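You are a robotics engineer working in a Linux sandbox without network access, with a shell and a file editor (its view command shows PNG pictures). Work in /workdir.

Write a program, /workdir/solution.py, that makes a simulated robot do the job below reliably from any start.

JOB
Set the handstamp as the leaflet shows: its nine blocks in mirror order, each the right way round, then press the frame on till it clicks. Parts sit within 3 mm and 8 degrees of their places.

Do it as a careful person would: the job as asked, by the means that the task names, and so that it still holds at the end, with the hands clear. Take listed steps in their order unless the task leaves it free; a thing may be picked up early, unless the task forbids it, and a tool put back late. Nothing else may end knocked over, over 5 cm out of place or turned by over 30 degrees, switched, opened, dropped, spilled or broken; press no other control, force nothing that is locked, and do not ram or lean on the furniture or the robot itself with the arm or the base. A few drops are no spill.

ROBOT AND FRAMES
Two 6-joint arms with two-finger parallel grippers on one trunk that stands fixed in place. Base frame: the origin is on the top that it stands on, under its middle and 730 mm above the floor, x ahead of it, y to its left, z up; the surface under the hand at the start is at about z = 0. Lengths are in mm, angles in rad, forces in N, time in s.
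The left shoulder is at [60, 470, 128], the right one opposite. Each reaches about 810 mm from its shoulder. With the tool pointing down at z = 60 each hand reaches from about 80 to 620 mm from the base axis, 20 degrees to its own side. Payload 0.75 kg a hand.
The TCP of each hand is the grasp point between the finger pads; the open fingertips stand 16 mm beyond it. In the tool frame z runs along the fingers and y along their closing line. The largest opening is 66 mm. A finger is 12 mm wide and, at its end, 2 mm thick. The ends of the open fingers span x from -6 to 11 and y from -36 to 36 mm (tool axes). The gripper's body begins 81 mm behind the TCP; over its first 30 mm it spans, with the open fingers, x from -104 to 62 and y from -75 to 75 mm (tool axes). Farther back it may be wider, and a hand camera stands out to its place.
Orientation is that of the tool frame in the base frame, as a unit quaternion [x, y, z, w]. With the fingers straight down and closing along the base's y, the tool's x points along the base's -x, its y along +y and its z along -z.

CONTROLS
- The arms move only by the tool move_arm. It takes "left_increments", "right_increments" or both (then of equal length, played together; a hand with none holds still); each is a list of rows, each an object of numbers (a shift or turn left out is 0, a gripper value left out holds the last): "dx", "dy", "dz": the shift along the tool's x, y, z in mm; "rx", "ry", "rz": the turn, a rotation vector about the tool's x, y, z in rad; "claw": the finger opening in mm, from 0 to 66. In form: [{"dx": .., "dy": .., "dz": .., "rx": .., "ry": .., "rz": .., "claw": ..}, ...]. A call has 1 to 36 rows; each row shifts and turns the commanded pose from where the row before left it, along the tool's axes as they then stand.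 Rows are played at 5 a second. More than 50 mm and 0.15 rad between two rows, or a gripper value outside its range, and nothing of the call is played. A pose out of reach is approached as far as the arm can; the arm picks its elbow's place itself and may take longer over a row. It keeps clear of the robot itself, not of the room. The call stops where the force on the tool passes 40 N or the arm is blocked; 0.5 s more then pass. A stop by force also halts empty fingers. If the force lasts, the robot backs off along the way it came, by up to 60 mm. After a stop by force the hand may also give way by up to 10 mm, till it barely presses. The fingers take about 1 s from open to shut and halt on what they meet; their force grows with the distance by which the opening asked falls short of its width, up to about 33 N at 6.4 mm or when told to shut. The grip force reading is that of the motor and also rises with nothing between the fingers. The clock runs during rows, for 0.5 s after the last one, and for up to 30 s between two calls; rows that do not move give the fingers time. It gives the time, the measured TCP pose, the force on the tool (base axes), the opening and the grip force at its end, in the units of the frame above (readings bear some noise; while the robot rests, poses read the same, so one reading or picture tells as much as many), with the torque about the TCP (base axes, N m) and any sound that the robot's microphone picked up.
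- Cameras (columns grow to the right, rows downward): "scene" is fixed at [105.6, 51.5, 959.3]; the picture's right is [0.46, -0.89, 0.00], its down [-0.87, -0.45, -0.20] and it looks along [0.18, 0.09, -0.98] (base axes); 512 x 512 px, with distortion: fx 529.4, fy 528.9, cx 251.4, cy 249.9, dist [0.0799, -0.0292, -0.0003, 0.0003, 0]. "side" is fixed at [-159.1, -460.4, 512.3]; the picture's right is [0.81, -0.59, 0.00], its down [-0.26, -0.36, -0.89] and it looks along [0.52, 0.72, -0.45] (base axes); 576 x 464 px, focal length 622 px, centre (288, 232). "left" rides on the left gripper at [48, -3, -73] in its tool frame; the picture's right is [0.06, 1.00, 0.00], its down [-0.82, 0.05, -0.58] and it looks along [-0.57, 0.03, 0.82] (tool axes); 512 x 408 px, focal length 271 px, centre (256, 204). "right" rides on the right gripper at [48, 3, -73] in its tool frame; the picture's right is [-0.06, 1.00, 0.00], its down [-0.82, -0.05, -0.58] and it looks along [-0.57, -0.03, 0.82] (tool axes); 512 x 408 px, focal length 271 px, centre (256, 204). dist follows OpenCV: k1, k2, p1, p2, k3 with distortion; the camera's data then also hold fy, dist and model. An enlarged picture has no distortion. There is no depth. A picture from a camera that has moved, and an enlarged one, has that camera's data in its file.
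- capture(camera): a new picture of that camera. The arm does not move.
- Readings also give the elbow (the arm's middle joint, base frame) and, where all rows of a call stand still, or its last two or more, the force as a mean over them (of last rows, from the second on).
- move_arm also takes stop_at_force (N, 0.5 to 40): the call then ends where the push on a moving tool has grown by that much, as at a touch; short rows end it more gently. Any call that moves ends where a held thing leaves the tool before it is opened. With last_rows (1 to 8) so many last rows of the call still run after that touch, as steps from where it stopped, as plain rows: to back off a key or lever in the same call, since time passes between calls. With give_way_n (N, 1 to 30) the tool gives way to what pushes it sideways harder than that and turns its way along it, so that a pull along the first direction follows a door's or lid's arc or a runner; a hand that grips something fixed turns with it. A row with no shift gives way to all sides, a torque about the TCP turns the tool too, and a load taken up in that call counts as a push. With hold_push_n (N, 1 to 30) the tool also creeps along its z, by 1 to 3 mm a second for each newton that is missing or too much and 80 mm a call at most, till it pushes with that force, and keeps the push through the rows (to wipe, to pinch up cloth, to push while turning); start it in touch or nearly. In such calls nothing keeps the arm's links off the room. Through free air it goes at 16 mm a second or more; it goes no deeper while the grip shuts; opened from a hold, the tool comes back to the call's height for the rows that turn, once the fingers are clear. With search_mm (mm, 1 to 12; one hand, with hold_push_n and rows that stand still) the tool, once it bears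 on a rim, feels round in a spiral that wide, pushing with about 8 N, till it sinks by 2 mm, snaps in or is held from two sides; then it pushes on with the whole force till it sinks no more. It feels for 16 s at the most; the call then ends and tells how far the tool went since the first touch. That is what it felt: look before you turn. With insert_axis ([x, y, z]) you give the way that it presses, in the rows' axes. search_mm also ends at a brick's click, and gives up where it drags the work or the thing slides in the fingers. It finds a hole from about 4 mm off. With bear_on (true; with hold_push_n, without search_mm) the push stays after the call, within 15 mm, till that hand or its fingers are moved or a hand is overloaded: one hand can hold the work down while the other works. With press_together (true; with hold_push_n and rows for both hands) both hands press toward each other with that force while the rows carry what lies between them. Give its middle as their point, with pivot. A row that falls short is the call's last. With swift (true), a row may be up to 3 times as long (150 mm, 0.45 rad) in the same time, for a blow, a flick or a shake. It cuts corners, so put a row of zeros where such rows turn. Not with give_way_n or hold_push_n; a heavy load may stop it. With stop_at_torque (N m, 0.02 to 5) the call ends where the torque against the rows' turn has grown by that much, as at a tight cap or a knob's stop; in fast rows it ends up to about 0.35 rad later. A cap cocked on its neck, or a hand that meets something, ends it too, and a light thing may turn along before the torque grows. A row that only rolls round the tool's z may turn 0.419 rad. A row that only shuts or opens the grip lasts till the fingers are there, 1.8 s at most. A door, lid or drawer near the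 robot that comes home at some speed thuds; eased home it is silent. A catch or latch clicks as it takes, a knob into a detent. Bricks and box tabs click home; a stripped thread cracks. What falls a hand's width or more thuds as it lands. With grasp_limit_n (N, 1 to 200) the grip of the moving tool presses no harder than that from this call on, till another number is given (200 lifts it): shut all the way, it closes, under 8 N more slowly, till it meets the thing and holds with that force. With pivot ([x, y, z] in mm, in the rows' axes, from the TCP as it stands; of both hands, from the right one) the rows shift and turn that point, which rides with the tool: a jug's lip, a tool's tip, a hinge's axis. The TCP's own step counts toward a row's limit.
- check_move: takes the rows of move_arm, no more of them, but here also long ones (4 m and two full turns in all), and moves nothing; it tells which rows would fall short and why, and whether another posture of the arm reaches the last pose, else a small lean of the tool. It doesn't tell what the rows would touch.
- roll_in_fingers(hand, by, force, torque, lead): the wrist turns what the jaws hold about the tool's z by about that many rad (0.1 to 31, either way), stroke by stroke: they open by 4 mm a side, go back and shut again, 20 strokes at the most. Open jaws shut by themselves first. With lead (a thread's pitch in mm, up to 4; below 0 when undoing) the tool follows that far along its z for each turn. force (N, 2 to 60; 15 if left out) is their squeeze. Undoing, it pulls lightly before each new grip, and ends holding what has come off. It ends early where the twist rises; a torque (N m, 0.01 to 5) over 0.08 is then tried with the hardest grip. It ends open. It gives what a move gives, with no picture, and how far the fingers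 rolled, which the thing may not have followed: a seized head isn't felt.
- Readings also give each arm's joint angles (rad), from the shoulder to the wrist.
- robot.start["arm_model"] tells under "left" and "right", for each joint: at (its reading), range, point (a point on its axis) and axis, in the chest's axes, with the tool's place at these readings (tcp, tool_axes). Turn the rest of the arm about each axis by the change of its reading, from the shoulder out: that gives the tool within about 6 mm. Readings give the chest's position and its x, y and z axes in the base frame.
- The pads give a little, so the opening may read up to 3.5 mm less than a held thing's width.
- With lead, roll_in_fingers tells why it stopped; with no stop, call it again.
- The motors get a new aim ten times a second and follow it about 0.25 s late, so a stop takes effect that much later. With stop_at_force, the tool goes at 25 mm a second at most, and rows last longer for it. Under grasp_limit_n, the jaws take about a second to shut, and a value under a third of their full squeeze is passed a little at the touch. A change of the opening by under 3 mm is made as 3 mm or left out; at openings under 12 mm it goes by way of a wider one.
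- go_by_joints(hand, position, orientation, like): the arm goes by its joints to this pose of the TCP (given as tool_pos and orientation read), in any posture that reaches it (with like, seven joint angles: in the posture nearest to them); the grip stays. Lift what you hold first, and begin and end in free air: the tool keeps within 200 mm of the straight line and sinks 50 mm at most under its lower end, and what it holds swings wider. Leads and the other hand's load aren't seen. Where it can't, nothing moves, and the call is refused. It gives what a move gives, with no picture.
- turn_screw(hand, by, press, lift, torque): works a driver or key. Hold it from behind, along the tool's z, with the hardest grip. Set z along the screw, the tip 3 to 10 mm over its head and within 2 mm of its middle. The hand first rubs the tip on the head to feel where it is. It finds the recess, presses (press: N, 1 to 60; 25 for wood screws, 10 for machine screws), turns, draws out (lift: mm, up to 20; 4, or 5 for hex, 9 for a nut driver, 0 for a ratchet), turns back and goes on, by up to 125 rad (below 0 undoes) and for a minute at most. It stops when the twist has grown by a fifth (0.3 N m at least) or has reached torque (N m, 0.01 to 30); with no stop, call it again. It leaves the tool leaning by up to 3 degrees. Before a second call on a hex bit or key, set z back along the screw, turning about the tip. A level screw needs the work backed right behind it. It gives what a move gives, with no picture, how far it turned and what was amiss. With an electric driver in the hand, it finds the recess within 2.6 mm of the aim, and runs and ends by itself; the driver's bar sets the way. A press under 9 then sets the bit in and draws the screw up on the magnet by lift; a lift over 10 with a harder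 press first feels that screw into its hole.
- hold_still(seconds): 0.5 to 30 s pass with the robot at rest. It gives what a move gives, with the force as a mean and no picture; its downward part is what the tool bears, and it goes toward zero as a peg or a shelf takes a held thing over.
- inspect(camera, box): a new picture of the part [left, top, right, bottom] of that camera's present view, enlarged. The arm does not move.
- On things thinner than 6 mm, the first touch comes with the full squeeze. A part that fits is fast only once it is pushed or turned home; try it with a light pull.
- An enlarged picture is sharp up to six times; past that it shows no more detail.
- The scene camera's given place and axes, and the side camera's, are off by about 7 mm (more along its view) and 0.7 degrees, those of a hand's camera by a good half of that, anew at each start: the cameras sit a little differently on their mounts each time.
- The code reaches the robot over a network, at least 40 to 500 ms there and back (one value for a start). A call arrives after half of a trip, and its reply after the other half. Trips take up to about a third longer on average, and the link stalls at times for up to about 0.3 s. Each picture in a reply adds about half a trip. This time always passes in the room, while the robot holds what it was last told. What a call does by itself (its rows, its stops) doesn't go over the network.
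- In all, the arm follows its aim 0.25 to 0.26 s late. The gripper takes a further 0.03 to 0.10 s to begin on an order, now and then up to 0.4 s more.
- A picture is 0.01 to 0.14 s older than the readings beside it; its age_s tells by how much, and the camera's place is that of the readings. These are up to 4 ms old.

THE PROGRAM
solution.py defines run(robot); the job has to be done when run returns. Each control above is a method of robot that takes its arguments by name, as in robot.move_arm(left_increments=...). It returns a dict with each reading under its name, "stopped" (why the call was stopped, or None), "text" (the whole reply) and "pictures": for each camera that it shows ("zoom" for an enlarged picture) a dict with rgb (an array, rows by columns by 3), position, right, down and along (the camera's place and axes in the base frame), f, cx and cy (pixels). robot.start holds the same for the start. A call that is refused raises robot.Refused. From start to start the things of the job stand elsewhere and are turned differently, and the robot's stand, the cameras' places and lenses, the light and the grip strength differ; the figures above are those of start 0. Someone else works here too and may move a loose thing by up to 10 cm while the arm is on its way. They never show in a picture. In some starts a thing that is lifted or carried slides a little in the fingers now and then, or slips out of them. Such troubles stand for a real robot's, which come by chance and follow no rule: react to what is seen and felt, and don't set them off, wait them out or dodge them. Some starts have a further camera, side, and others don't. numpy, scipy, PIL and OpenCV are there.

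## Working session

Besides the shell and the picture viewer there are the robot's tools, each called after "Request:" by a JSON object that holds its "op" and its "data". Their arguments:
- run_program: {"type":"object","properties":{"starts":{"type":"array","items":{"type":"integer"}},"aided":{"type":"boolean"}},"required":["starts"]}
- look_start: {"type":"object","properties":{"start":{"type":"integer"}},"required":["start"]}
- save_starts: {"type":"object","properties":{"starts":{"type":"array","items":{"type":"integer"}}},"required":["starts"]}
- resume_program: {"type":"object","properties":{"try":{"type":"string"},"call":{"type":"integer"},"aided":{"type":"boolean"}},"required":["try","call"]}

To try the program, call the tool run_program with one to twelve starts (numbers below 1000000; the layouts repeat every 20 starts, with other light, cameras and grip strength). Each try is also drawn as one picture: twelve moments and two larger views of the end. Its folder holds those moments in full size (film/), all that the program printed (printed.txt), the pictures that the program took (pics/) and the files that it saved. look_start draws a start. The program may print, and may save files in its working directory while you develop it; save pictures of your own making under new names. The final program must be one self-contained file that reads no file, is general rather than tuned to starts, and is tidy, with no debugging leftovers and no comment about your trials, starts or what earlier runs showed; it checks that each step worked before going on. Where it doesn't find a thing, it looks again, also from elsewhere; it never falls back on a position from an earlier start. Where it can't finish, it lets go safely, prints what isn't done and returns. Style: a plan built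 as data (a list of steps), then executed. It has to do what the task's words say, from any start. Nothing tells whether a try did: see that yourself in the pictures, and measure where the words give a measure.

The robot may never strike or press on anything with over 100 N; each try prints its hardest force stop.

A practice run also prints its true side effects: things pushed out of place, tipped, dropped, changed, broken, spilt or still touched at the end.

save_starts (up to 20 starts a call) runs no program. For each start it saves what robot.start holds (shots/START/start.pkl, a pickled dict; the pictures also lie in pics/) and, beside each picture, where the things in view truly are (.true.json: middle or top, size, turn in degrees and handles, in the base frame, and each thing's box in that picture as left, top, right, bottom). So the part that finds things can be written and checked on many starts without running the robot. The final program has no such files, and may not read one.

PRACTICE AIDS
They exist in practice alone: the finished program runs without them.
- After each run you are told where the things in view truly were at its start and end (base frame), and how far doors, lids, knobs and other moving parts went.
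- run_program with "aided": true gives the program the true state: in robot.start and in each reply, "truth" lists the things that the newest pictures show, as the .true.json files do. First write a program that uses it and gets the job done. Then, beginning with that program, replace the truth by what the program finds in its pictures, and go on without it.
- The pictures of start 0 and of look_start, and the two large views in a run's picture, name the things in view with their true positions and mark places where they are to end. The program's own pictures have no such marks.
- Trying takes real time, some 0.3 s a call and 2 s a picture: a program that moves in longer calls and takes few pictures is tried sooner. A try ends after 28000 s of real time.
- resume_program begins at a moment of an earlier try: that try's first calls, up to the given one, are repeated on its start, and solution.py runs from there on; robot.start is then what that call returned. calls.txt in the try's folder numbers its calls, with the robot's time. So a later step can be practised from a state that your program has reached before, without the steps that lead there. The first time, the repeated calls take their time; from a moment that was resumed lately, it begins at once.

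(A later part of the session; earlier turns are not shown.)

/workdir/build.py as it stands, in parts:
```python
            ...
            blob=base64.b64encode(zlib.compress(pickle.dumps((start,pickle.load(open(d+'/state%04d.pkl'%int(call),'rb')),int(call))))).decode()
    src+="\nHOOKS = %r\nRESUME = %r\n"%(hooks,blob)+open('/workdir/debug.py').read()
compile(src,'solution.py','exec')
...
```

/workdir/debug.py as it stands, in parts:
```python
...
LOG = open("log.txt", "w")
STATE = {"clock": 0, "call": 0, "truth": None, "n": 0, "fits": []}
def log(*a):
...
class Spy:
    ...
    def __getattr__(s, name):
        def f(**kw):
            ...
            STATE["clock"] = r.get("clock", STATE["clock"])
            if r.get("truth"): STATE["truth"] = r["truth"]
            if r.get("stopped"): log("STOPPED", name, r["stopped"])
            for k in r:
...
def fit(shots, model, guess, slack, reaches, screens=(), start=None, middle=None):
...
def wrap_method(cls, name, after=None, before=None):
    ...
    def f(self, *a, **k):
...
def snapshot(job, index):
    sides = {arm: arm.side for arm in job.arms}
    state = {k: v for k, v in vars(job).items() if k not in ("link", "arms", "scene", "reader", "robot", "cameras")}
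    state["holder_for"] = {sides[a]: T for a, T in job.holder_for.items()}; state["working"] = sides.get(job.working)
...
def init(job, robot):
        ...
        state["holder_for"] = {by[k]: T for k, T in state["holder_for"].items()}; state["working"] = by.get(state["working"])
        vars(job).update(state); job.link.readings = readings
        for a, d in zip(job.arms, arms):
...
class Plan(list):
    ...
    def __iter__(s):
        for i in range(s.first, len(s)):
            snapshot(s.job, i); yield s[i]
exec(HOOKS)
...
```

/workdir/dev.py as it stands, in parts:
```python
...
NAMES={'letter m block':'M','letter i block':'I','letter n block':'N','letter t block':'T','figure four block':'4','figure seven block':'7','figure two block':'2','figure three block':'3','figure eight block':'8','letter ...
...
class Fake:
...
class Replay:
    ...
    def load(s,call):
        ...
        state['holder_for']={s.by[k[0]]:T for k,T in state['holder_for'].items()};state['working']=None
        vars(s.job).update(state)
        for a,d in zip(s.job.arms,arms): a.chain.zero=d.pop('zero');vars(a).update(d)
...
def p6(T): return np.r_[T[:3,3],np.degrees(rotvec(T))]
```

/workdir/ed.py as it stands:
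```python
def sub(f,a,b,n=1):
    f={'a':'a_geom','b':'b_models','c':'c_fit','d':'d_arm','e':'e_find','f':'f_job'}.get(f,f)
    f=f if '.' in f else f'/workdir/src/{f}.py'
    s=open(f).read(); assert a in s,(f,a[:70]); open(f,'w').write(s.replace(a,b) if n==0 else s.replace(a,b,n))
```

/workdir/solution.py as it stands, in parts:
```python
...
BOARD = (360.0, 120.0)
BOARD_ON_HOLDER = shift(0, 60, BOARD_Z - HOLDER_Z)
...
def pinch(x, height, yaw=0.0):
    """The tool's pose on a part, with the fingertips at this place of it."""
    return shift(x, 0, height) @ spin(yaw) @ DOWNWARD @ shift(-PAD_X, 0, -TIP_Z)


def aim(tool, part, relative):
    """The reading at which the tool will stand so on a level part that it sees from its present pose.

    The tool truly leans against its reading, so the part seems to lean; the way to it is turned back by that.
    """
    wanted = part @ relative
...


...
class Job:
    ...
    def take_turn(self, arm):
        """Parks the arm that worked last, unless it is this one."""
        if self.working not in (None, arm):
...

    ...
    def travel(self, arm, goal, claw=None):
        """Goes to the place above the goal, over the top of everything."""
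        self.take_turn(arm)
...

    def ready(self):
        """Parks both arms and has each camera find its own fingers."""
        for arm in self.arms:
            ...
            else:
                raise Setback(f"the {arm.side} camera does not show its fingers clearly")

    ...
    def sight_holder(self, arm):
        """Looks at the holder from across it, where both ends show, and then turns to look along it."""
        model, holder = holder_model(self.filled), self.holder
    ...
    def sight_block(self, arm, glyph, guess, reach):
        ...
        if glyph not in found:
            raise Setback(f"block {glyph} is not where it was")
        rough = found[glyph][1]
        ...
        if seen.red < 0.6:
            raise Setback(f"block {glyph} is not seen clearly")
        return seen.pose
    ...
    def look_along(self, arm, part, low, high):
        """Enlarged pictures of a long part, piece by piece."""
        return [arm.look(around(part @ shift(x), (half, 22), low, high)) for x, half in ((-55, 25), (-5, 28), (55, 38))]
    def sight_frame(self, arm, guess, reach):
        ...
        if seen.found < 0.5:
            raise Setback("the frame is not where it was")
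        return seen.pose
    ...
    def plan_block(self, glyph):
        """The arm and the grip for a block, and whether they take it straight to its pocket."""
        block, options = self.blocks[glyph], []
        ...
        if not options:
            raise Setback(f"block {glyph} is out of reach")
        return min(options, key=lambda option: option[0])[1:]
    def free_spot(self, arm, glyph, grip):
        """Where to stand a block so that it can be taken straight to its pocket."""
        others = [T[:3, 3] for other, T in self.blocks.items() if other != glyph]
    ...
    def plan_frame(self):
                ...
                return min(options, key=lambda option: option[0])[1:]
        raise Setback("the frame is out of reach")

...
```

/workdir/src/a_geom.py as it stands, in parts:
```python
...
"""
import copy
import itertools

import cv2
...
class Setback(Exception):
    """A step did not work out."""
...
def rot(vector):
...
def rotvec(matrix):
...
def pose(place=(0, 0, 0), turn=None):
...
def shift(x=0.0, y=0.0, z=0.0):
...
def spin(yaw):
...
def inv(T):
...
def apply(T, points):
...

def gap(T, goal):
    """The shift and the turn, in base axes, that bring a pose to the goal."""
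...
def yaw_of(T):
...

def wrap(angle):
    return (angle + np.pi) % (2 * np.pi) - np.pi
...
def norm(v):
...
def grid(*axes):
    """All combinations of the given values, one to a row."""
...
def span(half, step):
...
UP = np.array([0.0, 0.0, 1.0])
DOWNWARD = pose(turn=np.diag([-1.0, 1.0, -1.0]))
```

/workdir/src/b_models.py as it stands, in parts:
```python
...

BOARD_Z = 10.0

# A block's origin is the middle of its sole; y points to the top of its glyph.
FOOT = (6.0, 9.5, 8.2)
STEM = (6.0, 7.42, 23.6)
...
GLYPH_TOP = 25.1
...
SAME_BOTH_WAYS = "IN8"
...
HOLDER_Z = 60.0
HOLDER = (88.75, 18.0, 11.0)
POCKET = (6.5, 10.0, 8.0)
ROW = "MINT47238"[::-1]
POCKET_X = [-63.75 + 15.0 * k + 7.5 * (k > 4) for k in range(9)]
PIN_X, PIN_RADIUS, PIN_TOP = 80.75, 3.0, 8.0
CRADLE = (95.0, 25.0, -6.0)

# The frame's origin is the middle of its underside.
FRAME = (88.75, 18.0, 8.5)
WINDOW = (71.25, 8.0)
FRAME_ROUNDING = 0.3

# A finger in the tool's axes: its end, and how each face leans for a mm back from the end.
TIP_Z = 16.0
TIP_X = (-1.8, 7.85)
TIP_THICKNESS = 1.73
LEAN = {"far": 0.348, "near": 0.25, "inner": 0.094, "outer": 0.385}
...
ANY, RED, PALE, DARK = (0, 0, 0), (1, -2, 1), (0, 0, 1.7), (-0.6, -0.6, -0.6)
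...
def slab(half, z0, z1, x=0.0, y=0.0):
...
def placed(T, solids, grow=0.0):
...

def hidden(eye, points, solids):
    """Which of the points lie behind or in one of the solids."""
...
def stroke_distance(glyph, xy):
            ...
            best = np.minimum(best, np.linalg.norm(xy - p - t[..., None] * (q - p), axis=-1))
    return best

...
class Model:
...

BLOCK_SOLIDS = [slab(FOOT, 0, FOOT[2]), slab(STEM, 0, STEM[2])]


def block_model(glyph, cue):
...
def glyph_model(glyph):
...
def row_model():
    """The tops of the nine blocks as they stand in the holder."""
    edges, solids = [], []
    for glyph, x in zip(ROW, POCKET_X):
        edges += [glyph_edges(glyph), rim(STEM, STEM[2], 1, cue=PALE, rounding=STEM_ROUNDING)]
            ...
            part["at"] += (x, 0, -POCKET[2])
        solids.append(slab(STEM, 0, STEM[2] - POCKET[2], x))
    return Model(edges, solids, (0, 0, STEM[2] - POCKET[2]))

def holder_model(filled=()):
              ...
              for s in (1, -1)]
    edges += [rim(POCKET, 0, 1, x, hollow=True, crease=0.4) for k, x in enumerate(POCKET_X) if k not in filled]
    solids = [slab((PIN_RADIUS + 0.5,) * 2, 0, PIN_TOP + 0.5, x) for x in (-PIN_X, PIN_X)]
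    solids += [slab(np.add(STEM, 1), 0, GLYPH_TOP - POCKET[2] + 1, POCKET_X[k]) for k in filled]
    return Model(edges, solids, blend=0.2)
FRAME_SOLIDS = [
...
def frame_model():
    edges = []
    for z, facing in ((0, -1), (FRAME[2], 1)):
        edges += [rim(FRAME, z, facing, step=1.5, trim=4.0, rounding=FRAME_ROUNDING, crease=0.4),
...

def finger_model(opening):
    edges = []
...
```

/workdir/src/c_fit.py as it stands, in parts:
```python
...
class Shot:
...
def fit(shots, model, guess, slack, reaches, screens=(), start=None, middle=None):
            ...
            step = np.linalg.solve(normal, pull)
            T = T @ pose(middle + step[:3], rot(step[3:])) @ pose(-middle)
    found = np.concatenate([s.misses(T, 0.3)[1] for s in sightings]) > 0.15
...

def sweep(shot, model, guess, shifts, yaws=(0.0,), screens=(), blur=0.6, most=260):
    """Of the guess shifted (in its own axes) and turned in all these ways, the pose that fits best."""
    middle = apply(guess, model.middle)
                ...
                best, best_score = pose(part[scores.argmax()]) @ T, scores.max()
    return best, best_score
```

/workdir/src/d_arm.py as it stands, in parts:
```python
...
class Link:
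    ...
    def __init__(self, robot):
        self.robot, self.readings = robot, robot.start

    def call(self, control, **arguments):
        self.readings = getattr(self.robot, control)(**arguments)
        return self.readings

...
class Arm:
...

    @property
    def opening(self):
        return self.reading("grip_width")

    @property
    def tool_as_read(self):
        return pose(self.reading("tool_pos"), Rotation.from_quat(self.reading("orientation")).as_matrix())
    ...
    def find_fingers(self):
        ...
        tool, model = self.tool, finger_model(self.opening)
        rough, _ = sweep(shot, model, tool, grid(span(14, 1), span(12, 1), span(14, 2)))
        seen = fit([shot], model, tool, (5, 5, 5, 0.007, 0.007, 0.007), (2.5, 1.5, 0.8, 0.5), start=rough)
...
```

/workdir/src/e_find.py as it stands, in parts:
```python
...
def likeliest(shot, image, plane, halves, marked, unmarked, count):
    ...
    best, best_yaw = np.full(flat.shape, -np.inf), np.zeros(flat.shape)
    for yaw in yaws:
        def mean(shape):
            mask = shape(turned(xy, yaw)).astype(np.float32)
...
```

View /workdir/v/a.png

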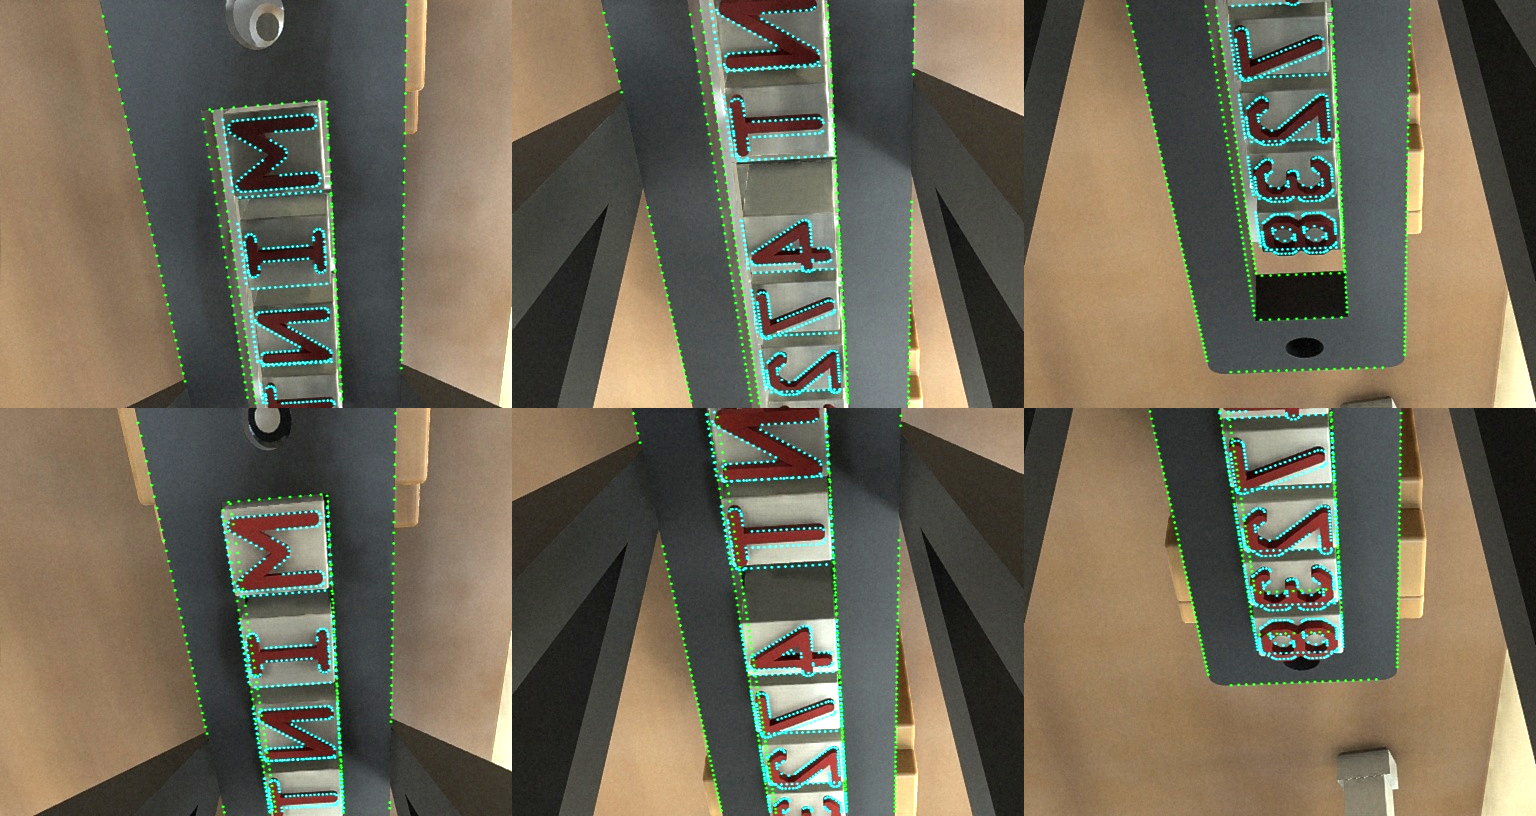

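```bash
cd /workdir && python3 - <<'E'
from ed import sub
sub('a','import copy\nimport itertools\n','import collections\nimport copy\nimport itertools\n')
sub('a','''def gap(T, goal):''','''def about(point, turn):
    """A turn about a point."""
    return pose(point, rot(turn)) @ pose(np.negative(point))


def gap(T, goal):''')
sub('a','''def wrap(angle):''','''def lean_of(T):
    return np.arccos(T[2, 2].clip(-1, 1))


def levelled(T):
    return pose(T[:3, 3]) @ spin(yaw_of(T))


def at_height(T, z):
    return shift(z=z - T[2, 3]) @ T


def around(T, half, low=0.0, high=0.0):
    """The corners of a box about a pose."""
    return apply(T, grid((-half[0], half[0]), (-half[1], half[1]), (low, high)))


def wrap(angle):''')
sub('b','BOARD_Z = 10.0\n','TEXT = "MINT47238"\nBOARD, BOARD_Z = (360.0, 120.0), 10.0\n')
sub('b','''ROW = "MINT47238"[::-1]
POCKET_X = [-63.75 + 15.0 * k + 7.5 * (k > 4) for k in range(9)]
''','''POCKET_X = {glyph: 63.75 - 15.0 * k - 7.5 * (k > 3) for k, glyph in enumerate(TEXT)}
ROW_TOP = GLYPH_TOP - POCKET[2]
''')
sub('b','CRADLE = (95.0, 25.0, -6.0)\n','CRADLE = (100.0, 27.0)\nBOARD_ON_HOLDER = shift(0, 60, BOARD_Z - HOLDER_Z)\n')
sub('b','FRAME_ROUNDING = 0.3\n','FRAME_ROUNDING = 0.3\nFRAME_REST = 2.0\n')
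sub('b','for glyph, x in zip(ROW, POCKET_X):','for glyph, x in POCKET_X.items():')
sub('b','''    edges, solids = [], []
    for glyph, x in''','''    edges = []
    for glyph, x in''')
sub('b','''        solids.append(slab(STEM, 0, STEM[2] - POCKET[2], x))
    return Model(edges, solids, (0, 0, STEM[2] - POCKET[2]))''','''    return Model(edges, ROW_SOLIDS, (0, 0, ROW_TOP))''')
sub('b','''BLOCK_SOLIDS = [slab(FOOT, 0, FOOT[2]), slab(STEM, 0, STEM[2])]
''','''BLOCK_SOLIDS = [slab(FOOT, 0, FOOT[2]), slab(STEM, 0, STEM[2])]
ROW_SOLIDS = [slab(STEM, 0, STEM[2] - POCKET[2], x) for x in POCKET_X.values()]
''')
sub('b','for k, x in enumerate(POCKET_X) if k not in filled]','for glyph, x in POCKET_X.items() if glyph not in filled]')
sub('b','0, GLYPH_TOP - POCKET[2] + 1, POCKET_X[k]) for k in filled]','0, ROW_TOP + 1, POCKET_X[glyph]) for glyph in filled]')
sub('b','''def hidden(eye''','''def room_at(points, solids):
    """How far each point at least is from the solids."""
    return np.min([(points @ solid[:, :3].T - solid[:, 3]).max(1) for solid in solids], 0)


def hidden(eye''')
sub('b','''def finger_model(opening):''','''def hand_points(opening):
    """Points on the outside of the fingers and of the gripper's body."""
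    back, across, side, outer = grid(np.arange(0, 64, 3), np.linspace(0, 1, 5), (-1, 1), (0, 1)).T
    x = (1 - across) * (TIP_X[0] - LEAN["far"] * back) + across * (TIP_X[1] + LEAN["near"] * back)
    y = side * (opening / 2 + np.where(outer, TIP_THICKNESS + LEAN["outer"] * back, LEAN["inner"] * back))
    body = grid(np.linspace(-104, 62, 15), np.linspace(-75, 75, 13), (-81, -111))
    return np.vstack([np.c_[x, y, TIP_Z - back], body])


def finger_model(opening):''')
sub('c','''def sweep(shot, model, guess, shifts, yaws=(0.0,), screens=(), blur=0.6, most=260):
    """Of the guess shifted (in its own axes) and turned in all these ways, the pose that fits best."""''','''def sweep(shot, model, guess, shifts, turns=(0.0,), screens=(), blur=0.6, most=260, axis=UP):
    """Of the guess shifted and turned in all these ways (in its own axes), the pose that fits best."""''')
sub('c','''    for yaw in yaws:
        T = guess @ pose(model.middle) @ spin(yaw) @ pose(-model.middle)''','''    for turn in turns:
        T = guess @ about(model.middle, np.multiply(axis, turn))''')
sub('c','''            T = T @ pose(middle + step[:3], rot(step[3:])) @ pose(-middle)''','''            T = T @ pose(step[:3]) @ about(middle, step[3:])''')
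sub('c','    return best, best_score','    return best')
sub('d','rough, _ = sweep','rough = sweep',0)
sub('d','''        self.robot, self.readings = robot, robot.start

    def call(self, control, **arguments):
        self.readings = getattr(self.robot, control)(**arguments)
        return self.readings''','''        self.robot, self.readings, self.sounds = robot, robot.start, []

    def call(self, control, **arguments):
        self.readings = getattr(self.robot, control)(**arguments)
        self.sounds.append(str(self.readings.get("heard", "")))
        return self.readings''')
sub('d','''    @property
    def tool_as_read(self):''','''    @property
    def push(self):
        return self.reading("ft_force")[2]

    @property
    def tool_as_read(self):''')
s=open('src/e_find.py').read()
s+='''

class Bench:
    """Where the parts lie, as the scene camera shows them."""

    def __init__(self, robot, reader):
        self.camera, self.reader = Camera(robot, "scene"), reader
        self.holder, self.frame, self.blocks, self.seated = None, None, {}, set()

    @property
    def board(self):
        return self.holder @ BOARD_ON_HOLDER

    def obstacles(self, apart_from):
        """The solids that a hand has to keep clear of, with the space behind the board where the leaflet leans."""
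        solids = placed(self.holder, [slab(CRADLE, -HOLDER_Z, 0), slab((PIN_X + PIN_RADIUS, STEM[1]), 0, ROW_TOP)])
        solids += placed(self.board, [np.array([[0, -0.9, 0.43, -0.9 * (BOARD[1] + 25)]])])
        for glyph, T in self.blocks.items():
            solids += placed(T, BLOCK_SOLIDS) * (glyph != apart_from)
        if self.frame is not None and apart_from != "frame":
            solids += placed(self.frame, FRAME_SOLIDS)
        return solids

    def survey(self):
        self.holder = self.find_holder()
        self.blocks = self.find_blocks()
        self.read_row()
        self.frame = self.find_frame()

    def find_holder(self):
        """The holder, where it was if it still shows there."""
        model = holder_model(self.seated)
        if self.holder is not None and self.seated:
            return self.holder
        for guess in holder_candidates(self.camera.take()):
            shot, fits = self.camera.take(around(guess, (105, 35))), []
            for way in (guess, guess @ spin(np.pi)):
                rough = sweep(shot, model, way, grid(span(8, 1), span(5, 1), (-20, 0, 20)), span(0.04, 0.02))
                fits.append(fit([shot], model, rough, (4, 4, 15, 0.01, 0.01, 0.04), (2, 1.2, 0.8)))
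            best = max(fits, key=lambda f: f.found + 0.01 * f.pose[0, 1])
            if best.found > 0.4:
                return at_height(levelled(best.pose), HOLDER_Z)
        raise Setback("the holder is not found")

    def find_blocks(self):
        found = {}
        for x, y in grid(span(296, 148), (-65, 65)):
            tile = self.board @ shift(x, y)
            shot = self.camera.take(around(tile, (84, 76), 0, GLYPH_TOP))
            for glyph, (score, T) in self.reader.read(shot, tile, (84, 76)).items():
                over = shot.on_plane(shot.pixel(apply(T, (0, 0, GLYPH_TOP))), self.holder @ shift(z=ROW_TOP))
                if score > found.get(glyph, (0,))[0] and not inside(over, HOLDER):
                    found[glyph] = (score, T)
        return {glyph: T for glyph, (_, T) in found.items()}

    def read_row(self):
        """Tells the blocks that stand rightly in their pockets from others on the holder."""
        soles = self.holder @ shift(z=-POCKET[2])
        found = self.reader.read(self.camera.take(around(soles, (95, 25), 0, GLYPH_TOP)), soles, HOLDER)
        self.seated = set()
        for glyph, (_, T) in found.items():
            off = inv(soles @ shift(POCKET_X.get(glyph, 1000))) @ T
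            if norm(off[:3, 3]) < 4 and (abs(off[0, 0]) if glyph in SAME_BOTH_WAYS else off[0, 0]) > 0.96:
                self.seated.add(glyph)
                self.blocks.pop(glyph, None)
            else:
                self.blocks.setdefault(glyph, T)

    def find_frame(self):
        model = frame_model()
        for guess in frame_candidates(self.camera.take(), self.board @ shift(z=FRAME[2]), np.subtract(BOARD, 10)):
            guess = at_height(guess, BOARD_Z)
            shot = self.camera.take(around(guess, (105, 35)))
            rough = sweep(shot, model, guess, grid(span(12, 1), span(6, 1), [0]), span(0.06, 0.02))
            seen = fit([shot], model, rough, (4, 4, 3, 0.005, 0.005, 0.04), (2, 1.2, 0.8))
            if seen.found > 0.55 and not inside(apply(inv(self.holder), seen.pose[:3, 3]), CRADLE):
                return at_height(levelled(seen.pose), BOARD_Z)
        return None
'''
open('src/e_find.py','w').write(s)
E
cat > src/f_job.py <<'E'
# ---------------------------------------------------------------- the job

TRAVEL_Z = 135.0
PAD_X = 3.0
TURNS = (0.0, np.pi, np.pi / 2, -np.pi / 2)
ACROSS = np.array([0.0, 1.0, 0.0])


def pinch(x, height, yaw=0.0):
    """The tool's pose on a part, with the fingertips at this place of it."""
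    return shift(x, 0, height) @ spin(yaw) @ DOWNWARD @ shift(-PAD_X, 0, -TIP_Z)


def width_in(grip):
    """The width of a block's stem between the fingers."""
    return 2 * STEM[int(abs(grip[1, 1]) > 0.5)]


def aim(tool, part, relative):
    """The reading at which the tool will stand so on a level part that it sees from its present pose.

    The tool truly leans against its reading, so the part seems to lean; the way to it is turned back by that.
    """
    wanted = part @ relative
    lean = rot(np.cross(part[:3, 2], UP))
    return pose(tool[:3, 3] + lean @ (wanted[:3, 3] - tool[:3, 3]), wanted[:3, :3])


def offset(T):
    return np.r_[T[:3, 3], rotvec(T)]


def reaches(arm, tool):
    return all(arm.chain.posture(T) is not None for T in (tool, at_height(tool, TRAVEL_Z)))


class Slid(Setback):
    """The part has moved in the fingers."""


class Job:
    def __init__(self, robot):
        self.link, self.reader = Link(robot), GlyphReader()
        self.arms = [Arm(self.link, side) for side in ("left", "right")]
        self.bench = Bench(robot, self.reader)
        self.holder_for = {}    # the holder's pose as each arm sees it
        self.working = None     # the arm that is out over the board
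        self.load = None        # what that arm holds: a glyph or "frame"
        self.held = None        # the pose of that part in the tool's axes
        self.prepared = self.laid = self.clicked = False

    # ------------------------------------------------------------ getting about

    def home(self, arm):
        return pose(arm.chain.shoulder + (240, 0, 110)) @ DOWNWARD

    def take_turn(self, arm):
        """Parks the arm that worked last, unless it is this one."""
        if self.working not in (None, arm):
            self.lift(self.working)
            self.working.move(self.home(self.working))
        self.working = arm

    def lift(self, arm):
        if arm.tool[2, 3] < TRAVEL_Z - 10:
            arm.move(at_height(arm.tool, TRAVEL_Z), pace=15)

    def travel(self, arm, goal, claw=None):
        """Goes to the place above the goal, over the top of everything."""
        self.take_turn(arm)
        self.lift(arm)
        arm.move(at_height(goal, TRAVEL_Z), claw)

    def for_arm(self, arm, T):
        """Where this arm finds a pose that the scene camera gave."""
        return shift(*(self.holder_for[arm] - self.bench.holder)[:2, 3]) @ T

    def clearance(self, part, tool, opening):
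        return room_at(apply(tool, hand_points(opening)), self.bench.obstacles(part)).min()

    # ------------------------------------------------------------ looking with the hand's camera

    def sight_holder(self, arm):
        """Looks at the holder from across it, where both ends show, and then turns to look along it."""
        model, holder = holder_model(self.bench.seated), self.bench.holder
        shifts, yaws = grid(span(40, 2), span(40, 2), (-10, 0, 10)), span(0.24, 0.04)
        for yaw in (np.pi / 2, np.pi / 4, 0):
            places = [at_height(holder @ pinch(x, 0, yaw), TRAVEL_Z) for x in sorted(span(135, 15), key=abs)]
            self.travel(arm, next((T for T in places if reaches(arm, T)), places[0]), claw=66)
            shot = arm.look()
            rough = sweep(shot, model, holder, shifts, yaws, arm.fingers, blur=1.2, most=160)
            seen = fit([shot], model, rough, (6, 6, 10, 0.002, 0.08, 0.06), (4, 3, 2, 1, 0.6), arm.fingers)
            if seen.found < 0.35:
                raise Setback(f"the {arm.side} camera does not find the holder")
            holder = arm.true_up(seen.pose, self.bench.holder)
            shifts, yaws = grid(span(6, 1), span(6, 1), span(3, 3)), span(0.03, 0.03)
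        self.holder_for[arm] = holder

    def sight_block(self, arm, glyph, guess, reach):
        """The pose of this block, if it shows within reach of the guess."""
        shot = arm.look(around(guess, (reach + 12,) * 2, 0, GLYPH_TOP))
        found = self.reader.read(shot, guess, (reach + 5,) * 2)
        if glyph not in found:
            raise Setback(f"block {glyph} is not where it was")
        rough = found[glyph][1]
        if glyph in SAME_BOTH_WAYS and rough[:3, 0] @ guess[:3, 0] < 0:
            rough = rough @ spin(np.pi)
        seen = fit([shot], block_model(glyph, PALE), rough, (5, 5, 10, 0.04, 0.04, 0.1), (2, 1.4, 0.9, 0.5),
                   arm.fingers)
        if seen.red < 0.6:
            raise Setback(f"block {glyph} is not seen clearly")
        return seen.pose

    def sight_frame(self, arm, guess, reach):
        """The pose of the frame, if it shows within reach of the guess."""
        model, shot = frame_model(), arm.look(around(guess, np.add(FRAME, reach)))
        rough = sweep(shot, model, guess, grid(span(reach, reach / 15), span(reach, reach / 15), (-4, 0, 4)),
                      span(reach / 100, reach / 600), arm.fingers, blur=max(0.6, reach / 25), most=160)
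        seen = fit([shot], model, rough, (6, 6, 6, 0.02, 0.04, 0.05), (4, 3, 2, 1, 0.6), arm.fingers)
        if seen.found < 0.55:
            raise Setback("the frame is not where it was")
        return seen.pose

    def look_along(self, arm, part, low, high):
        """Enlarged pictures of a long part, piece by piece."""
        near = max(apply(inv(part), arm.tool[:3, 3])[0] - 50, -85)
        cuts = near + (92 - near) * np.array([0, 0.25, 0.55, 1])
        return [arm.look(apply(part, grid((a, b), (-22, 22), (low, high)))) for a, b in zip(cuts, cuts[1:])]

    def gauge(self, arm, wide=False):
        """Measures how the part sits in the fingers; a wide search finds it after it has slid."""
        guess, frame = arm.tool @ self.held, self.load == "frame"
        if arm.opening < (28 if frame else 8):
            raise Setback("the part has slipped out of the fingers")
        model, closing = frame_model() if frame else block_model(self.load, PALE), inv(self.held)[:3, 1]
        model.middle = apply(inv(self.held), (PAD_X, 0, TIP_Z - 3))
        rough = guess
        if wide:
            shifts = grid(span(9, 0.6), [0], span(9, 0.6)) @ inv(self.held)[:3, :3].T
            shot = arm.look(None if frame else around(guess, (22, 22), -10, GLYPH_TOP + 8))
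            rough = sweep(shot, model, guess, shifts, span(0.5, 0.025 if frame else 0.05), arm.fingers, axis=closing)
        shots = self.look_along(arm, rough, -5, 15) if frame else [arm.look(around(rough, (16, 16), -4, GLYPH_TOP + 4))]
        slack = np.r_[2 - abs(closing), 0.015 + 0.07 * abs(closing)]
        seen = fit(shots, model, rough, slack, (3, 2, 1, 0.6, 0.4), arm.fingers)
        if seen.found > 0.8:
            self.held = inv(arm.tool) @ seen.pose
        elif not wide:
            self.gauge(arm, True)
        else:
            raise Setback("the part is not held as it should be")

    def sight_pocket(self, arm, search=0.0):
        """The held block's shift and turn from the mouth of its pocket."""
        holder, model, x = self.holder_for[arm], holder_model(self.bench.seated), POCKET_X[self.load]
        block = arm.tool @ self.held
        shot = arm.look(np.vstack([around(holder @ shift(x - 14), (24, 21)), around(block, (8, 10), 0, GLYPH_TOP)]))
        seen = fit([shot], glyph_model(self.load), block, (3, 3, 0.01, 0.001, 0.001, 0.001), (3, 1.5, 0.8, 0.5),
                   arm.fingers)
        if seen.red < 0.6 or norm((seen.pose - block)[:3, 3]) > 0.45:
            raise Slid(f"block {self.load} has moved in the fingers")
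        screens, rough = arm.fingers + placed(block, BLOCK_SOLIDS, 0.7), holder
        if search:
            rough = sweep(shot, model, holder, grid(span(search, 0.7), span(search, 0.7), span(4, 2)), screens=screens)
        seen = fit([shot], model, holder, (4, 4, 4, 0.02, 0.01, 0.03), (2, 1.2, 0.7, 0.5), screens, rough, (x, 0, 0))
        if seen.found < 0.5:
            raise Setback(f"the {arm.side} camera does not find the pocket")
        self.holder_for[arm] = seen.pose
        return offset(inv(seen.pose @ shift(x)) @ block)

    def sight_row(self, arm, shots, screens, search=0.0):
        holder, model = self.holder_for[arm], row_model()
        rough = holder
        if search:
            rough = sweep(shots[1], model, holder, grid(span(search, 0.7), span(search, 0.7), span(4, 2)),
                          span(0.02, 0.02), screens)
        seen = fit(shots, model, holder, (4, 4, 3, 0.005, 0.01, 0.03), (2, 1.2, 0.7, 0.5), screens, rough)
        if seen.red < 0.5:
            raise Setback(f"the {arm.side} camera does not find the row of blocks")
        self.holder_for[arm] = seen.pose

    def sight_window(self, arm, way, search=0.0):
        """The held frame's shift and turn from the top of the holder."""
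        frame = arm.tool @ self.held
        shots = self.look_along(arm, self.holder_for[arm] @ way, 5, 30 + 5 * search)
        seen = fit(shots, frame_model(), frame, (1, 1, 1, 0.003, 0.03, 0.02), (1.2, 0.7, 0.5),
                   arm.fingers + placed(self.holder_for[arm], ROW_SOLIDS, 0.7))
        if seen.found < 0.75:
            raise Slid("the frame has moved in the fingers")
        self.held = inv(arm.tool) @ seen.pose
        self.sight_row(arm, shots, arm.fingers + placed(seen.pose, FRAME_SOLIDS, 0.3), search)
        return offset(inv(self.holder_for[arm] @ way) @ seen.pose)

    # ------------------------------------------------------------ choosing arms, grips and places

    def sets(self, arm, glyph):
        return reaches(arm, self.holder_for[arm] @ shift(POCKET_X[glyph]) @ pinch(0, 12))

    def plan_block(self, glyph):
        """The arm and the grip for a block, and whether they take it straight to its pocket."""
        block, options = self.bench.blocks[glyph], []
        for arm, yaw, height in itertools.product(self.arms, TURNS, (12, 17)):
            grip = pinch(0, height, yaw)
            if reaches(arm, self.for_arm(arm, block) @ grip):
                direct = yaw in TURNS[:1 + (glyph in SAME_BOTH_WAYS)] and self.sets(arm, glyph)
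                tight = max(2.5 - self.clearance(glyph, block @ grip, width_in(grip) + 8), 0)
                cost = 1000 * (not direct) + 700 * tight + 30 * height + norm(block[:3, 3] - arm.chain.shoulder)
                options.append((cost + 200 * (yaw in TURNS[2:]), arm, grip, direct))
        if not options:
            raise Setback(f"block {glyph} is out of reach")
        return min(options, key=lambda option: option[0])[1:]

    def free_spot(self, arm, glyph, grip):
        """Where to stand a block so that it can be taken straight to its pocket."""
        spots = apply(self.bench.board, grid(span(300, 10), np.arange(-100, 71, 10), [0]))
        room = room_at(spots + 5 * UP, self.bench.obstacles(glyph))
        setters = [other for other in self.arms if self.sets(other, glyph)] or [arm]
        far = np.array([np.linalg.norm(spots - other.chain.shoulder, axis=1) for other in (arm, *setters)])
        far = far[0] if arm in setters else np.maximum(far[0], far[1:].min(0))
        for spot in spots[np.argsort(0.05 * abs(far - 400) + (far - 540).clip(0) - room.clip(max=45))[:60]]:
            for yaw in TURNS:
                T = pose(spot) @ spin(yaw_of(self.bench.holder) + yaw)
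                if (reaches(arm, self.for_arm(arm, T) @ grip) and self.clearance(glyph, T @ grip, 26) > 8
                        and any(reaches(other, self.for_arm(other, T) @ pinch(0, 12)) for other in setters)):
                    return T
        raise Setback(f"there is no room to put block {glyph} down")

    def ways_on(self, arm, grip):
        """The ways round in which this arm can bring the grip onto the holder."""
        return [way for way in map(spin, TURNS[:2]) if reaches(arm, self.holder_for[arm] @ way @ grip)]

    def plan_frame(self):
        """The arm, the grip, the frame's pose for that grip, and its way round on the holder."""
        options = []
        for arm, x, yaw in itertools.product(self.arms, (0, -12, -25, -38, -50, 25), TURNS[:2]):
            grip, frame = pinch(x, 2), self.bench.frame @ spin(yaw)
            if reaches(arm, self.for_arm(arm, frame) @ grip):
                tight = max(4 - self.clearance("frame", frame @ grip, 48), 0)
                for way in self.ways_on(arm, grip):
                    holder = self.bench.holder @ way
                    far = max(norm((T @ grip)[:3, 3] - arm.chain.shoulder) for T in (frame, holder))
                    turn = abs(yaw_of(inv(holder) @ frame))
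                    options.append((far + 5 * abs(x) + 100 * tight + 150 * turn, arm, grip, frame, way))
        if not options:
            raise Setback("the frame is out of reach")
        return min(options, key=lambda option: option[0])[1:]

    # ------------------------------------------------------------ picking up and putting down

    def pick(self, arm, name, guess, grip, opening, force, sight):
        """Brings the open fingers down to their grip on a part, looking where it is on the way, and lifts it."""
        guess = self.for_arm(arm, guess)
        self.travel(arm, guess @ grip, claw=opening)
        part = sight(guess, 25)
        if norm((part - guess)[:2, 3]) > 20 or abs(yaw_of(inv(guess) @ part)) > 0.3:
            raise Setback("the part has been moved")
        arm.move(aim(arm.tool, part, shift(z=30) @ grip), pace=15)
        part = sight(part, 8)
        for _ in range(6):
            arm.approach(aim(arm.tool, part, shift(z=18) @ grip))
            part = sight(part, 8)
            off = (inv(part) @ arm.tool @ inv(grip))[:3, 3]
            if norm(off[:2]) < 1.3:
                break
        level = arm.tool[2, 3] - off[2]
        arm.sink(arm.chain.forward(arm.aimed)[0][2, 3] - level)
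        for _ in range(2):
            if arm.tool[2, 3] > level + 1.5 and arm.push < 8:
                arm.sink(0.8 * (arm.tool[2, 3] - level))
        if arm.tool[2, 3] > level + 4:
            raise Setback("the fingers do not get down beside the part")
        arm.grip(0, force)
        self.load, self.held = name, inv(grip)
        if not opening - 16 < arm.opening < opening - 5:
            self.release(arm)
            raise Setback("the fingers missed the part")
        arm.rise(25, learn=False)
        self.gauge(arm)

    def release(self, arm):
        arm.grip(min(max(arm.opening, 14) + 9, 66))
        self.load = None
        arm.rise(25, learn=False)

    def put_down(self, arm, spot):
        """Lowers the held part onto the board till it bears there, and lets go."""
        spot = self.for_arm(arm, spot)
        self.travel(arm, spot @ inv(self.held))
        try:
            self.gauge(arm)
        finally:
            goal = spot @ shift(z=12) @ inv(self.held)
            arm.move(shift(z=10) @ goal, pace=15)
            arm.approach(goal)
            for _ in range(8):
                height, push = arm.tool[2, 3], arm.push
                arm.sink(3)
                if height - arm.tool[2, 3] < 1.2 and arm.push > max(push + 1.5, 5):
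                    break
            self.release(arm)

    def fit_in(self, arm, place, sight, top, margins, levels):
        """Lines the held part up just above the top of what takes it, and lowers it through the levels.

        place gives the pose that the part's heights count from, sight its shift and turn from there;
        margins tells from that how much of the play it uses up.
        """
        def hover(height, descent, bias):
            goal = aim(arm.tool, place(), shift(*bias, top + height) @ inv(self.held))
            arm.approach(goal, descent, -place()[:3, 0])

        sight(6)
        hover(20, 20, (0, 0))
        sight(3)
        bias = np.zeros(2)
        for attempt in range(20):
            hover(3.3, 10, bias)
            off = start = sight(0)
            if margins(off - np.r_[bias, 0, 0, 0, 0]) > 0.5 + 0.03 * attempt:
                continue
            for level in levels:
                arm.sink(off[2] - level)
                off = sight(0)
                if off[2] > level + 2.5 and arm.push < 6:
                    arm.sink(off[2] - level)
                    off = sight(0)
                if off[2] > level + 2.5:
                    break
            else:
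                return off[2]
            bias = ((start - off)[:2] * 0.6 + np.roll((0.4, 0), attempt) * (-1) ** (attempt // 2)).clip(-0.8, 0.8)
            arm.rise(top + 8 - off[2], learn=False)
        raise Setback("the part does not go into its place")

    def bring(self, arm, place, *fitting):
        """Carries the held part to its place and fits it in, measuring it anew where it slides on the way."""
        for _ in range(5):
            self.travel(arm, place() @ inv(self.held))
            try:
                return self.fit_in(arm, place, *fitting)
            except Slid:
                self.lift(arm)
                asides = [shift(*self.bench.holder[:2, 1] * y) @ arm.tool for y in (45, -45, 0)]
                arm.move(next((T for T in asides if reaches(arm, T)), arm.tool))
                self.gauge(arm, True)
                self.check_hold()
        raise Setback("the part keeps sliding in the fingers")

    def check_hold(self):
        tips = apply(inv(self.held), (PAD_X, 0, TIP_Z))
        low, high = (0.5, 6) if self.load == "frame" else (9.5, 20)
        if lean_of(self.held @ DOWNWARD) > 0.2 or not low < tips[2] < high:
            raise Setback("the part sits badly in the fingers")

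    def let_go(self):
        """Puts down what a hand still holds, and draws the hands back."""
        arm = self.working
        if self.load and arm.opening < 8:
            self.load = None
        if self.load == "frame":
            self.put_down(arm, max((self.bench.frame @ spin(yaw) for yaw in TURNS[:2]),
                                   key=lambda T: T[:3, 0] @ (arm.tool @ self.held)[:3, 0]))
        elif self.load:
            self.put_down(arm, self.free_spot(arm, self.load, inv(self.held)))
        self.take_turn(None)

    # ------------------------------------------------------------ the steps

    def prepare(self):
        """Parks both arms and has each camera find its own fingers."""
        for arm in self.arms * (not self.prepared):
            arm.anchor()
            arm.move(self.home(arm), claw=36)
            for nudge in ((0, 0, -40), (-50, 0, -40), (0, 60, -60), (40, -40, -60), (0, 0, 0)):
                if arm.find_fingers():
                    break
                arm.move(shift(*nudge) @ self.home(arm))
            else:
                raise Setback(f"the {arm.side} camera does not show its fingers clearly")
        self.prepared = True

    def survey(self):
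        self.take_turn(None)
        self.bench.survey()

    def true_arms(self):
        for arm in self.arms[::-1]:
            if arm not in self.holder_for:
                self.sight_holder(arm)

    def set_block(self, glyph):
        for _ in range(4):
            if glyph in self.bench.seated:
                return
            if glyph not in self.bench.blocks:
                raise Setback(f"block {glyph} is not found")
            arm, grip, direct = self.plan_block(glyph)
            spot = None if direct else self.free_spot(arm, glyph, grip)
            self.pick(arm, glyph, self.bench.blocks[glyph], grip, width_in(grip) + 8, 20,
                      lambda guess, reach: self.sight_block(arm, glyph, guess, reach))
            if direct:
                return self.seat_block(arm, glyph)
            self.put_down(arm, spot)
            self.bench.blocks[glyph] = spot
        raise Setback(f"block {glyph} cannot be brought to its pocket")

    def seat_block(self, arm, glyph):
        def pocket():
            return self.holder_for[arm] @ shift(POCKET_X[glyph])

        if self.held[0, 0] > 0:
            self.held = self.held @ spin(np.pi)
        self.check_hold()
        height = self.bring(arm, pocket, lambda search: self.sight_pocket(arm, search), 0.0,
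                            lambda off: max(abs(off[:2]) + abs(off[5]) * np.array(FOOT[1::-1])), (-4.5,))
        arm.sink(height + POCKET[2] + 0.3)
        self.release(arm)
        soles = pocket() @ shift(z=-POCKET[2])
        off = offset(inv(soles) @ self.sight_block(arm, glyph, soles, 8))
        if norm(off[:2]) > 5 or abs(off[2]) > 5 or abs(off[5]) > 0.14:
            raise Setback(f"block {glyph} does not stand in its pocket")
        self.bench.seated.add(glyph)
        del self.bench.blocks[glyph]

    def check_row(self):
        self.survey()
        if self.bench.seated != set(TEXT):
            raise Setback("the row does not read as it should")

    def lay_frame(self):
        if self.laid:
            return
        if self.bench.frame is None:
            raise Setback("the frame is not found")
        arm, grip, frame, way = self.plan_frame()
        self.travel(arm, self.holder_for[arm] @ way @ grip, claw=48)
        self.sight_row(arm, self.look_along(arm, self.holder_for[arm] @ way, 0, 20), arm.fingers, 7)
        self.pick(arm, "frame", frame, grip, 48, 200, lambda guess, reach: self.sight_frame(arm, guess, reach))
        self.check_hold()
        self.bring(arm, lambda: self.holder_for[arm] @ way, lambda search: self.sight_window(arm, way, search), ROW_TOP,
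                   lambda off: max(0.6 * abs(off[0]), abs(off[1]) + 64 * abs(off[5])), (ROW_TOP - 6.5, FRAME_REST))
        self.release(arm)
        self.laid, self.bench.frame = True, None

    def press_frame(self):
        """Presses with a fingertip on each of the frame's rails."""
        for x in (0, -40, 40):
            press = pinch(x, FRAME_REST + FRAME[2])
            options = [(arm, way) for arm in sorted(self.arms, key=lambda arm: arm is not self.working)
                       for way in self.ways_on(arm, press)]
            if self.clicked or not options:
                continue
            arm, way = max(options, key=lambda o: (o[0] is self.working, (self.bench.holder @ o[1] @ press)[:3, 0] @ o[0].tool[:3, 0]))
            self.travel(arm, self.holder_for[arm] @ way @ press, claw=24)
            self.sight_row(arm, self.look_along(arm, self.holder_for[arm] @ way, 0, 20), arm.fingers, 6)
            for height in (20, 5):
                arm.approach(aim(arm.tool, self.holder_for[arm] @ way, shift(z=height) @ press))
                self.sight_row(arm, self.look_along(arm, self.holder_for[arm] @ way, 0, 20), arm.fingers, 3)
            for _ in range(24):
                free = arm.sink(2.5)
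                self.clicked = any(sound in self.link.sounds[-1] for sound in ("snap", "click"))
                if self.clicked or not free or arm.push > 38:
                    break
            arm.rise(30, learn=False)
        if not self.clicked:
            raise Setback("the frame does not click")
E
cat > src/g_plan.py <<'E'
# ---------------------------------------------------------------- the plan

PLAN = [
    ("get the hands ready", Job.prepare),
    ("find the holder and the parts", Job.survey),
    ("find the holder with each hand", Job.true_arms),
    *((f"set block {glyph}", Job.set_block, glyph) for glyph in TEXT),
    ("check the row", Job.check_row),
    ("lay the frame on", Job.lay_frame),
    ("press the frame till it clicks", Job.press_frame),
    ("check the stamp with the hands clear", Job.check_row),
]
TRIES = 5


def run(robot):
    """Goes through the plan; after a setback it looks again and takes up what is still to do."""
    job, setbacks = Job(robot), collections.Counter()
    while True:
        try:
            for title, step, *arguments in PLAN:
                step(job, *arguments)
            print("The stamp is set and its frame has clicked on.")
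            return
        except (Setback, robot.Refused) as trouble:
            print(f"{title}: {trouble}")
            setbacks[title] += 1
        try:
            job.let_go()
        except (Setback, robot.Refused) as trouble:
            print(f"letting go: {trouble}")
        if setbacks[title] >= TRIES:
            titles = [step[0] for step in PLAN]
            print("Not done: " + "; ".join(titles[titles.index(title):]))
            return
E
cat > hooks.py <<'E'
for n in ("set_block", "pick", "put_down", "seat_block", "lay_frame", "press_frame", "let_go", "check_row", "prepare", "true_arms"): wrap_method(Job, n, before=True)
def o6(v): return v * np.repeat([1, 57.3], 3)
wrap_method(Arm, "find_fingers", lambda s, r: (bool(r), p6(s.mount)[:3]))
wrap_method(Job, "sight_holder", lambda s, r, arm: p6(spin(np.pi/2) @ s.holder_for[arm]))
wrap_method(Bench, "survey", lambda s, r: "H %s seated %s | %s | F %s" % (p6(s.holder)[[0, 1, 5]], "".join(g for g in TEXT if g in s.seated), " ".join("%s%s" % (g, p6(T)[[0, 1, 5]].round().astype(int).tolist()) for g, T in s.blocks.items()), None if s.frame is None else p6(s.frame)[[0, 1, 5]]))
wrap_method(Job, "sight_block", lambda s, r, arm, g, guess, reach: "d %s tip %s" % (p6(inv(guess) @ r)[[0, 1, 2, 5]], p6(inv(r) @ arm.tool @ inv(pinch(0, 0)))))
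wrap_method(Job, "sight_frame", lambda s, r, arm, guess, reach: "d %s tip %s" % (p6(inv(guess) @ r)[[0, 1, 2, 5]], p6(inv(r) @ arm.tool @ inv(pinch(0, 0)))))
wrap_method(Job, "gauge", lambda s, r, *a: "held %s" % p6(inv(s.held) @ inv(pinch(0, 0))))
wrap_method(Job, "sight_pocket", lambda s, r, arm, *a: "off %s H %s" % (o6(r), p6(spin(np.pi/2) @ s.holder_for[arm] @ shift(POCKET_X[s.load]))))
wrap_method(Job, "sight_row", lambda s, r, arm, *a: "H %s" % p6(spin(np.pi/2) @ s.holder_for[arm]))
wrap_method(Job, "sight_window", lambda s, r, arm, *a: "OFF %s held %s" % (o6(r), p6(inv(s.held) @ inv(pinch(0, 0)))))
wrap_method(Job, "plan_block", lambda s, r, g: "%s %s %s clear %.1f" % (r[0].side, p6(r[1] @ inv(pinch(0, 0)))[[2, 5]], r[2], s.clearance(g, s.bench.blocks[g] @ r[1], width_in(r[1]) + 8)))
wrap_method(Job, "plan_frame", lambda s, r: "%s %s %s %s" % (r[0].side, p6(r[1] @ inv(pinch(0, 0)))[0], p6(r[2])[5], p6(r[3])[5]))
wrap_method(Job, "free_spot", lambda s, r, *a: p6(r)[[0, 1, 5]])
wrap_method(Arm, "grip", lambda s, r, *a: (s.opening, s.reading("finger_force")))
wrap_method(Arm, "approach", lambda s, r, goal, *a: "miss %s" % o6(gap(goal, s.tool)))
wrap_method(Arm, "sink", lambda s, r, *a: "%s F %s" % (s.tool[:3, 3], s.reading("ft_force")))
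E
python3 - <<'E'
from ed import sub
d='/workdir/debug.py'
sub(d,'''("link", "arms", "scene", "reader", "robot", "cameras")}''','''("link", "arms", "bench", "reader")}
    state["bench"] = {k: v for k, v in vars(job.bench).items() if k not in ("camera", "reader")}''')
sub(d,"vars(job).update(state);","vars(job.bench).update(state.pop('bench')); vars(job).update(state);")
sub(d,'''        for i in range(s.first, len(s)):
            snapshot(s.job, i); yield s[i]''','''        first, s.first = s.first, 0
        for i in range(first, len(s)):
            snapshot(s.job, i); yield (s[i][0], getattr(Job, s[i][1].__name__), *s[i][2:])''')
sub(d,'''            if r.get("truth"): STATE["truth"] = r["truth"]
''','''            for t in r.get("truth") or ():
                now = np.r_[t["centre"], t.get("yaw", 0), t.get("tilt", 0)]; old = STATE["truth"].get(t["name"])
                if old is not None and abs(now - old).max() > 1.5: log("TRUTH", t["name"], now)
                if old is None or abs(now - old).max() > 1.5: STATE["truth"][t["name"]] = now
''')
sub(d,'"truth": None','"truth": {}')
sub('/workdir/dev.py',"vars(s.job).update(state)","vars(s.job.bench).update(state.pop('bench'));vars(s.job).update(state)")
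E
cat > t_plan.py <<'E'
from dev import *
def truth(s):
    T=json.load(open(glob.glob(f'shots/{s}/**/*scene*.true.json',recursive=True)[0]))
    T=T if isinstance(T,list) else T.get('things',T)
    return {t['name']:t for t in T} if isinstance(T,list) else T
def job_for(s):
    start=pickle.load(open(f'shots/{s}/start.pkl','rb'));job=Job(Fake(start));T=truth(s)
    P=lambda t,z:shift(*t['centre'][:2],z)@spin(np.radians(t['yaw']))
    b=job.bench;b.holder=P(T['type holder'],60);b.frame=P(T['retaining frame'],10) if 'retaining frame' in T else None
    b.blocks={NAMES[k]:P(t,10) for k,t in T.items() if k in NAMES}
    job.holder_for={a:b.holder for a in job.arms};return job
if __name__=='__main__':
  for s in range(20):
    job=job_for(s);out=[]
    for g in TEXT:
        if g not in job.bench.blocks: out.append(g+'?');continue
        txt=g
        for k in range(4):
            arm,grip,direct=job.plan_block(g);c=job.clearance(g,job.bench.blocks[g]@grip,width_in(grip)+8)
            q=p6(grip@inv(pinch(0,0)));txt+=arm.side[0]+('^' if q[2]>13 else '')+('x' if abs(abs(q[5])-90)<1 else '')+('(%.1f)'%c if c<3 else '')
            if direct: break
            job.bench.blocks[g]=job.free_spot(arm,g,grip)
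        del job.bench.blocks[g];out.append(txt)
    arm,grip,frame,way=job.plan_frame()
    print(s,*out,'| F',arm.side[0],round(p6(grip@inv(pinch(0,0)))[0]),round(p6(frame)[5]),round(p6(job.bench.holder@way)[5]),'%.0f'%job.clearance('frame',frame@grip,48))
E
python3 build.py && time python3 t_plan.py 2>&1 | tail -25 | cut -c1-200
```

```text
0 Ml Ir^xr Nr Tl 4rl 7l 2l 3l 8rl | F l 0 -114 -90 9
1 Mlr Ir Nr^(-0.5) Tlr 4r 7l^x(2.1)l 2l 3l 8r | F r 0 -86 -90 39
2 Ml Ir^(-0.2) Nr Tl 4r 7l 2l 3l 8rl | F r 0 -90 -90 31
3 Mlr Ir Nr Tl 4r 7l 2l 3l 8r | F r 0 -101 -90 34
4 Ml Ir Nr Tl 4r 7l 2l 3lxl 8r | F l 0 -68 -90 10
5 Ml Ir Nr Tl 4r 7l 2l 3l 8rl | F r 0 -91 -90 31
6 Mlr Ir^(-0.2) Nr^(-3.5) Tlr 4r 7l 2l 3l 8r | F r 0 -115 -90 20
7 Mlr Ir Nr Tl 4r 7l 2l 3l 8r | F r 0 -45 -90 7
8 Mlr Ir Nr Tlr 4r 7l(-5.9)l 2l 3l 8r | F r 0 150 90 32
9 Mlr Ir Nr Tl 4r 7l 2l 3l 8r | F l 0 103 90 7
10 Mlr Ir^x(-1.8)r Nr Tlr 4r 7l 2l 3l 8r | F l 0 -114 -90 20
11 Mlr Ir Nr^(2.7) Tl 4r 7l^x(-3.0)l 2l 3l 8r | F l 0 -102 -90 5
12 Mlr Ir Nr Tlr 4r 7l 2l 3l 8r | F r 0 -75 -90 11
13 Mlr Ir Nr Tlr 4r 7r^x(3.0)r 2lr 3rxr 8r | F r 0 -83 -90 21
14 Mlr Ir^(3.0) Nr Tl 4r 7l 2ll 3l 8r | F l 0 -106 -90 4
15 Mlr Irxr Nr Tll 4r 7l 2l 3l 8r | F r -38 59 90 7
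16 Mlr Ir^x(-2.8)r Nr Tl 4r 7l 2l 3l 8r | F r 0 -95 -90 30
17 Mlr Ir Nr Tlr 4r 7l 2l 3l 8r | F l 25 89 90 26
18 Mlr Ir Nr^(-1.7) Tl 4r 7l 2l 3l 8r | F l 0 80 90 18
19 Ml Ir Nr Tl 4r 7l 2l 3l 8r | F r 0 -90 -90 14
real	0m40.834s
user	0m39.583s
sys	0m0.264s
```

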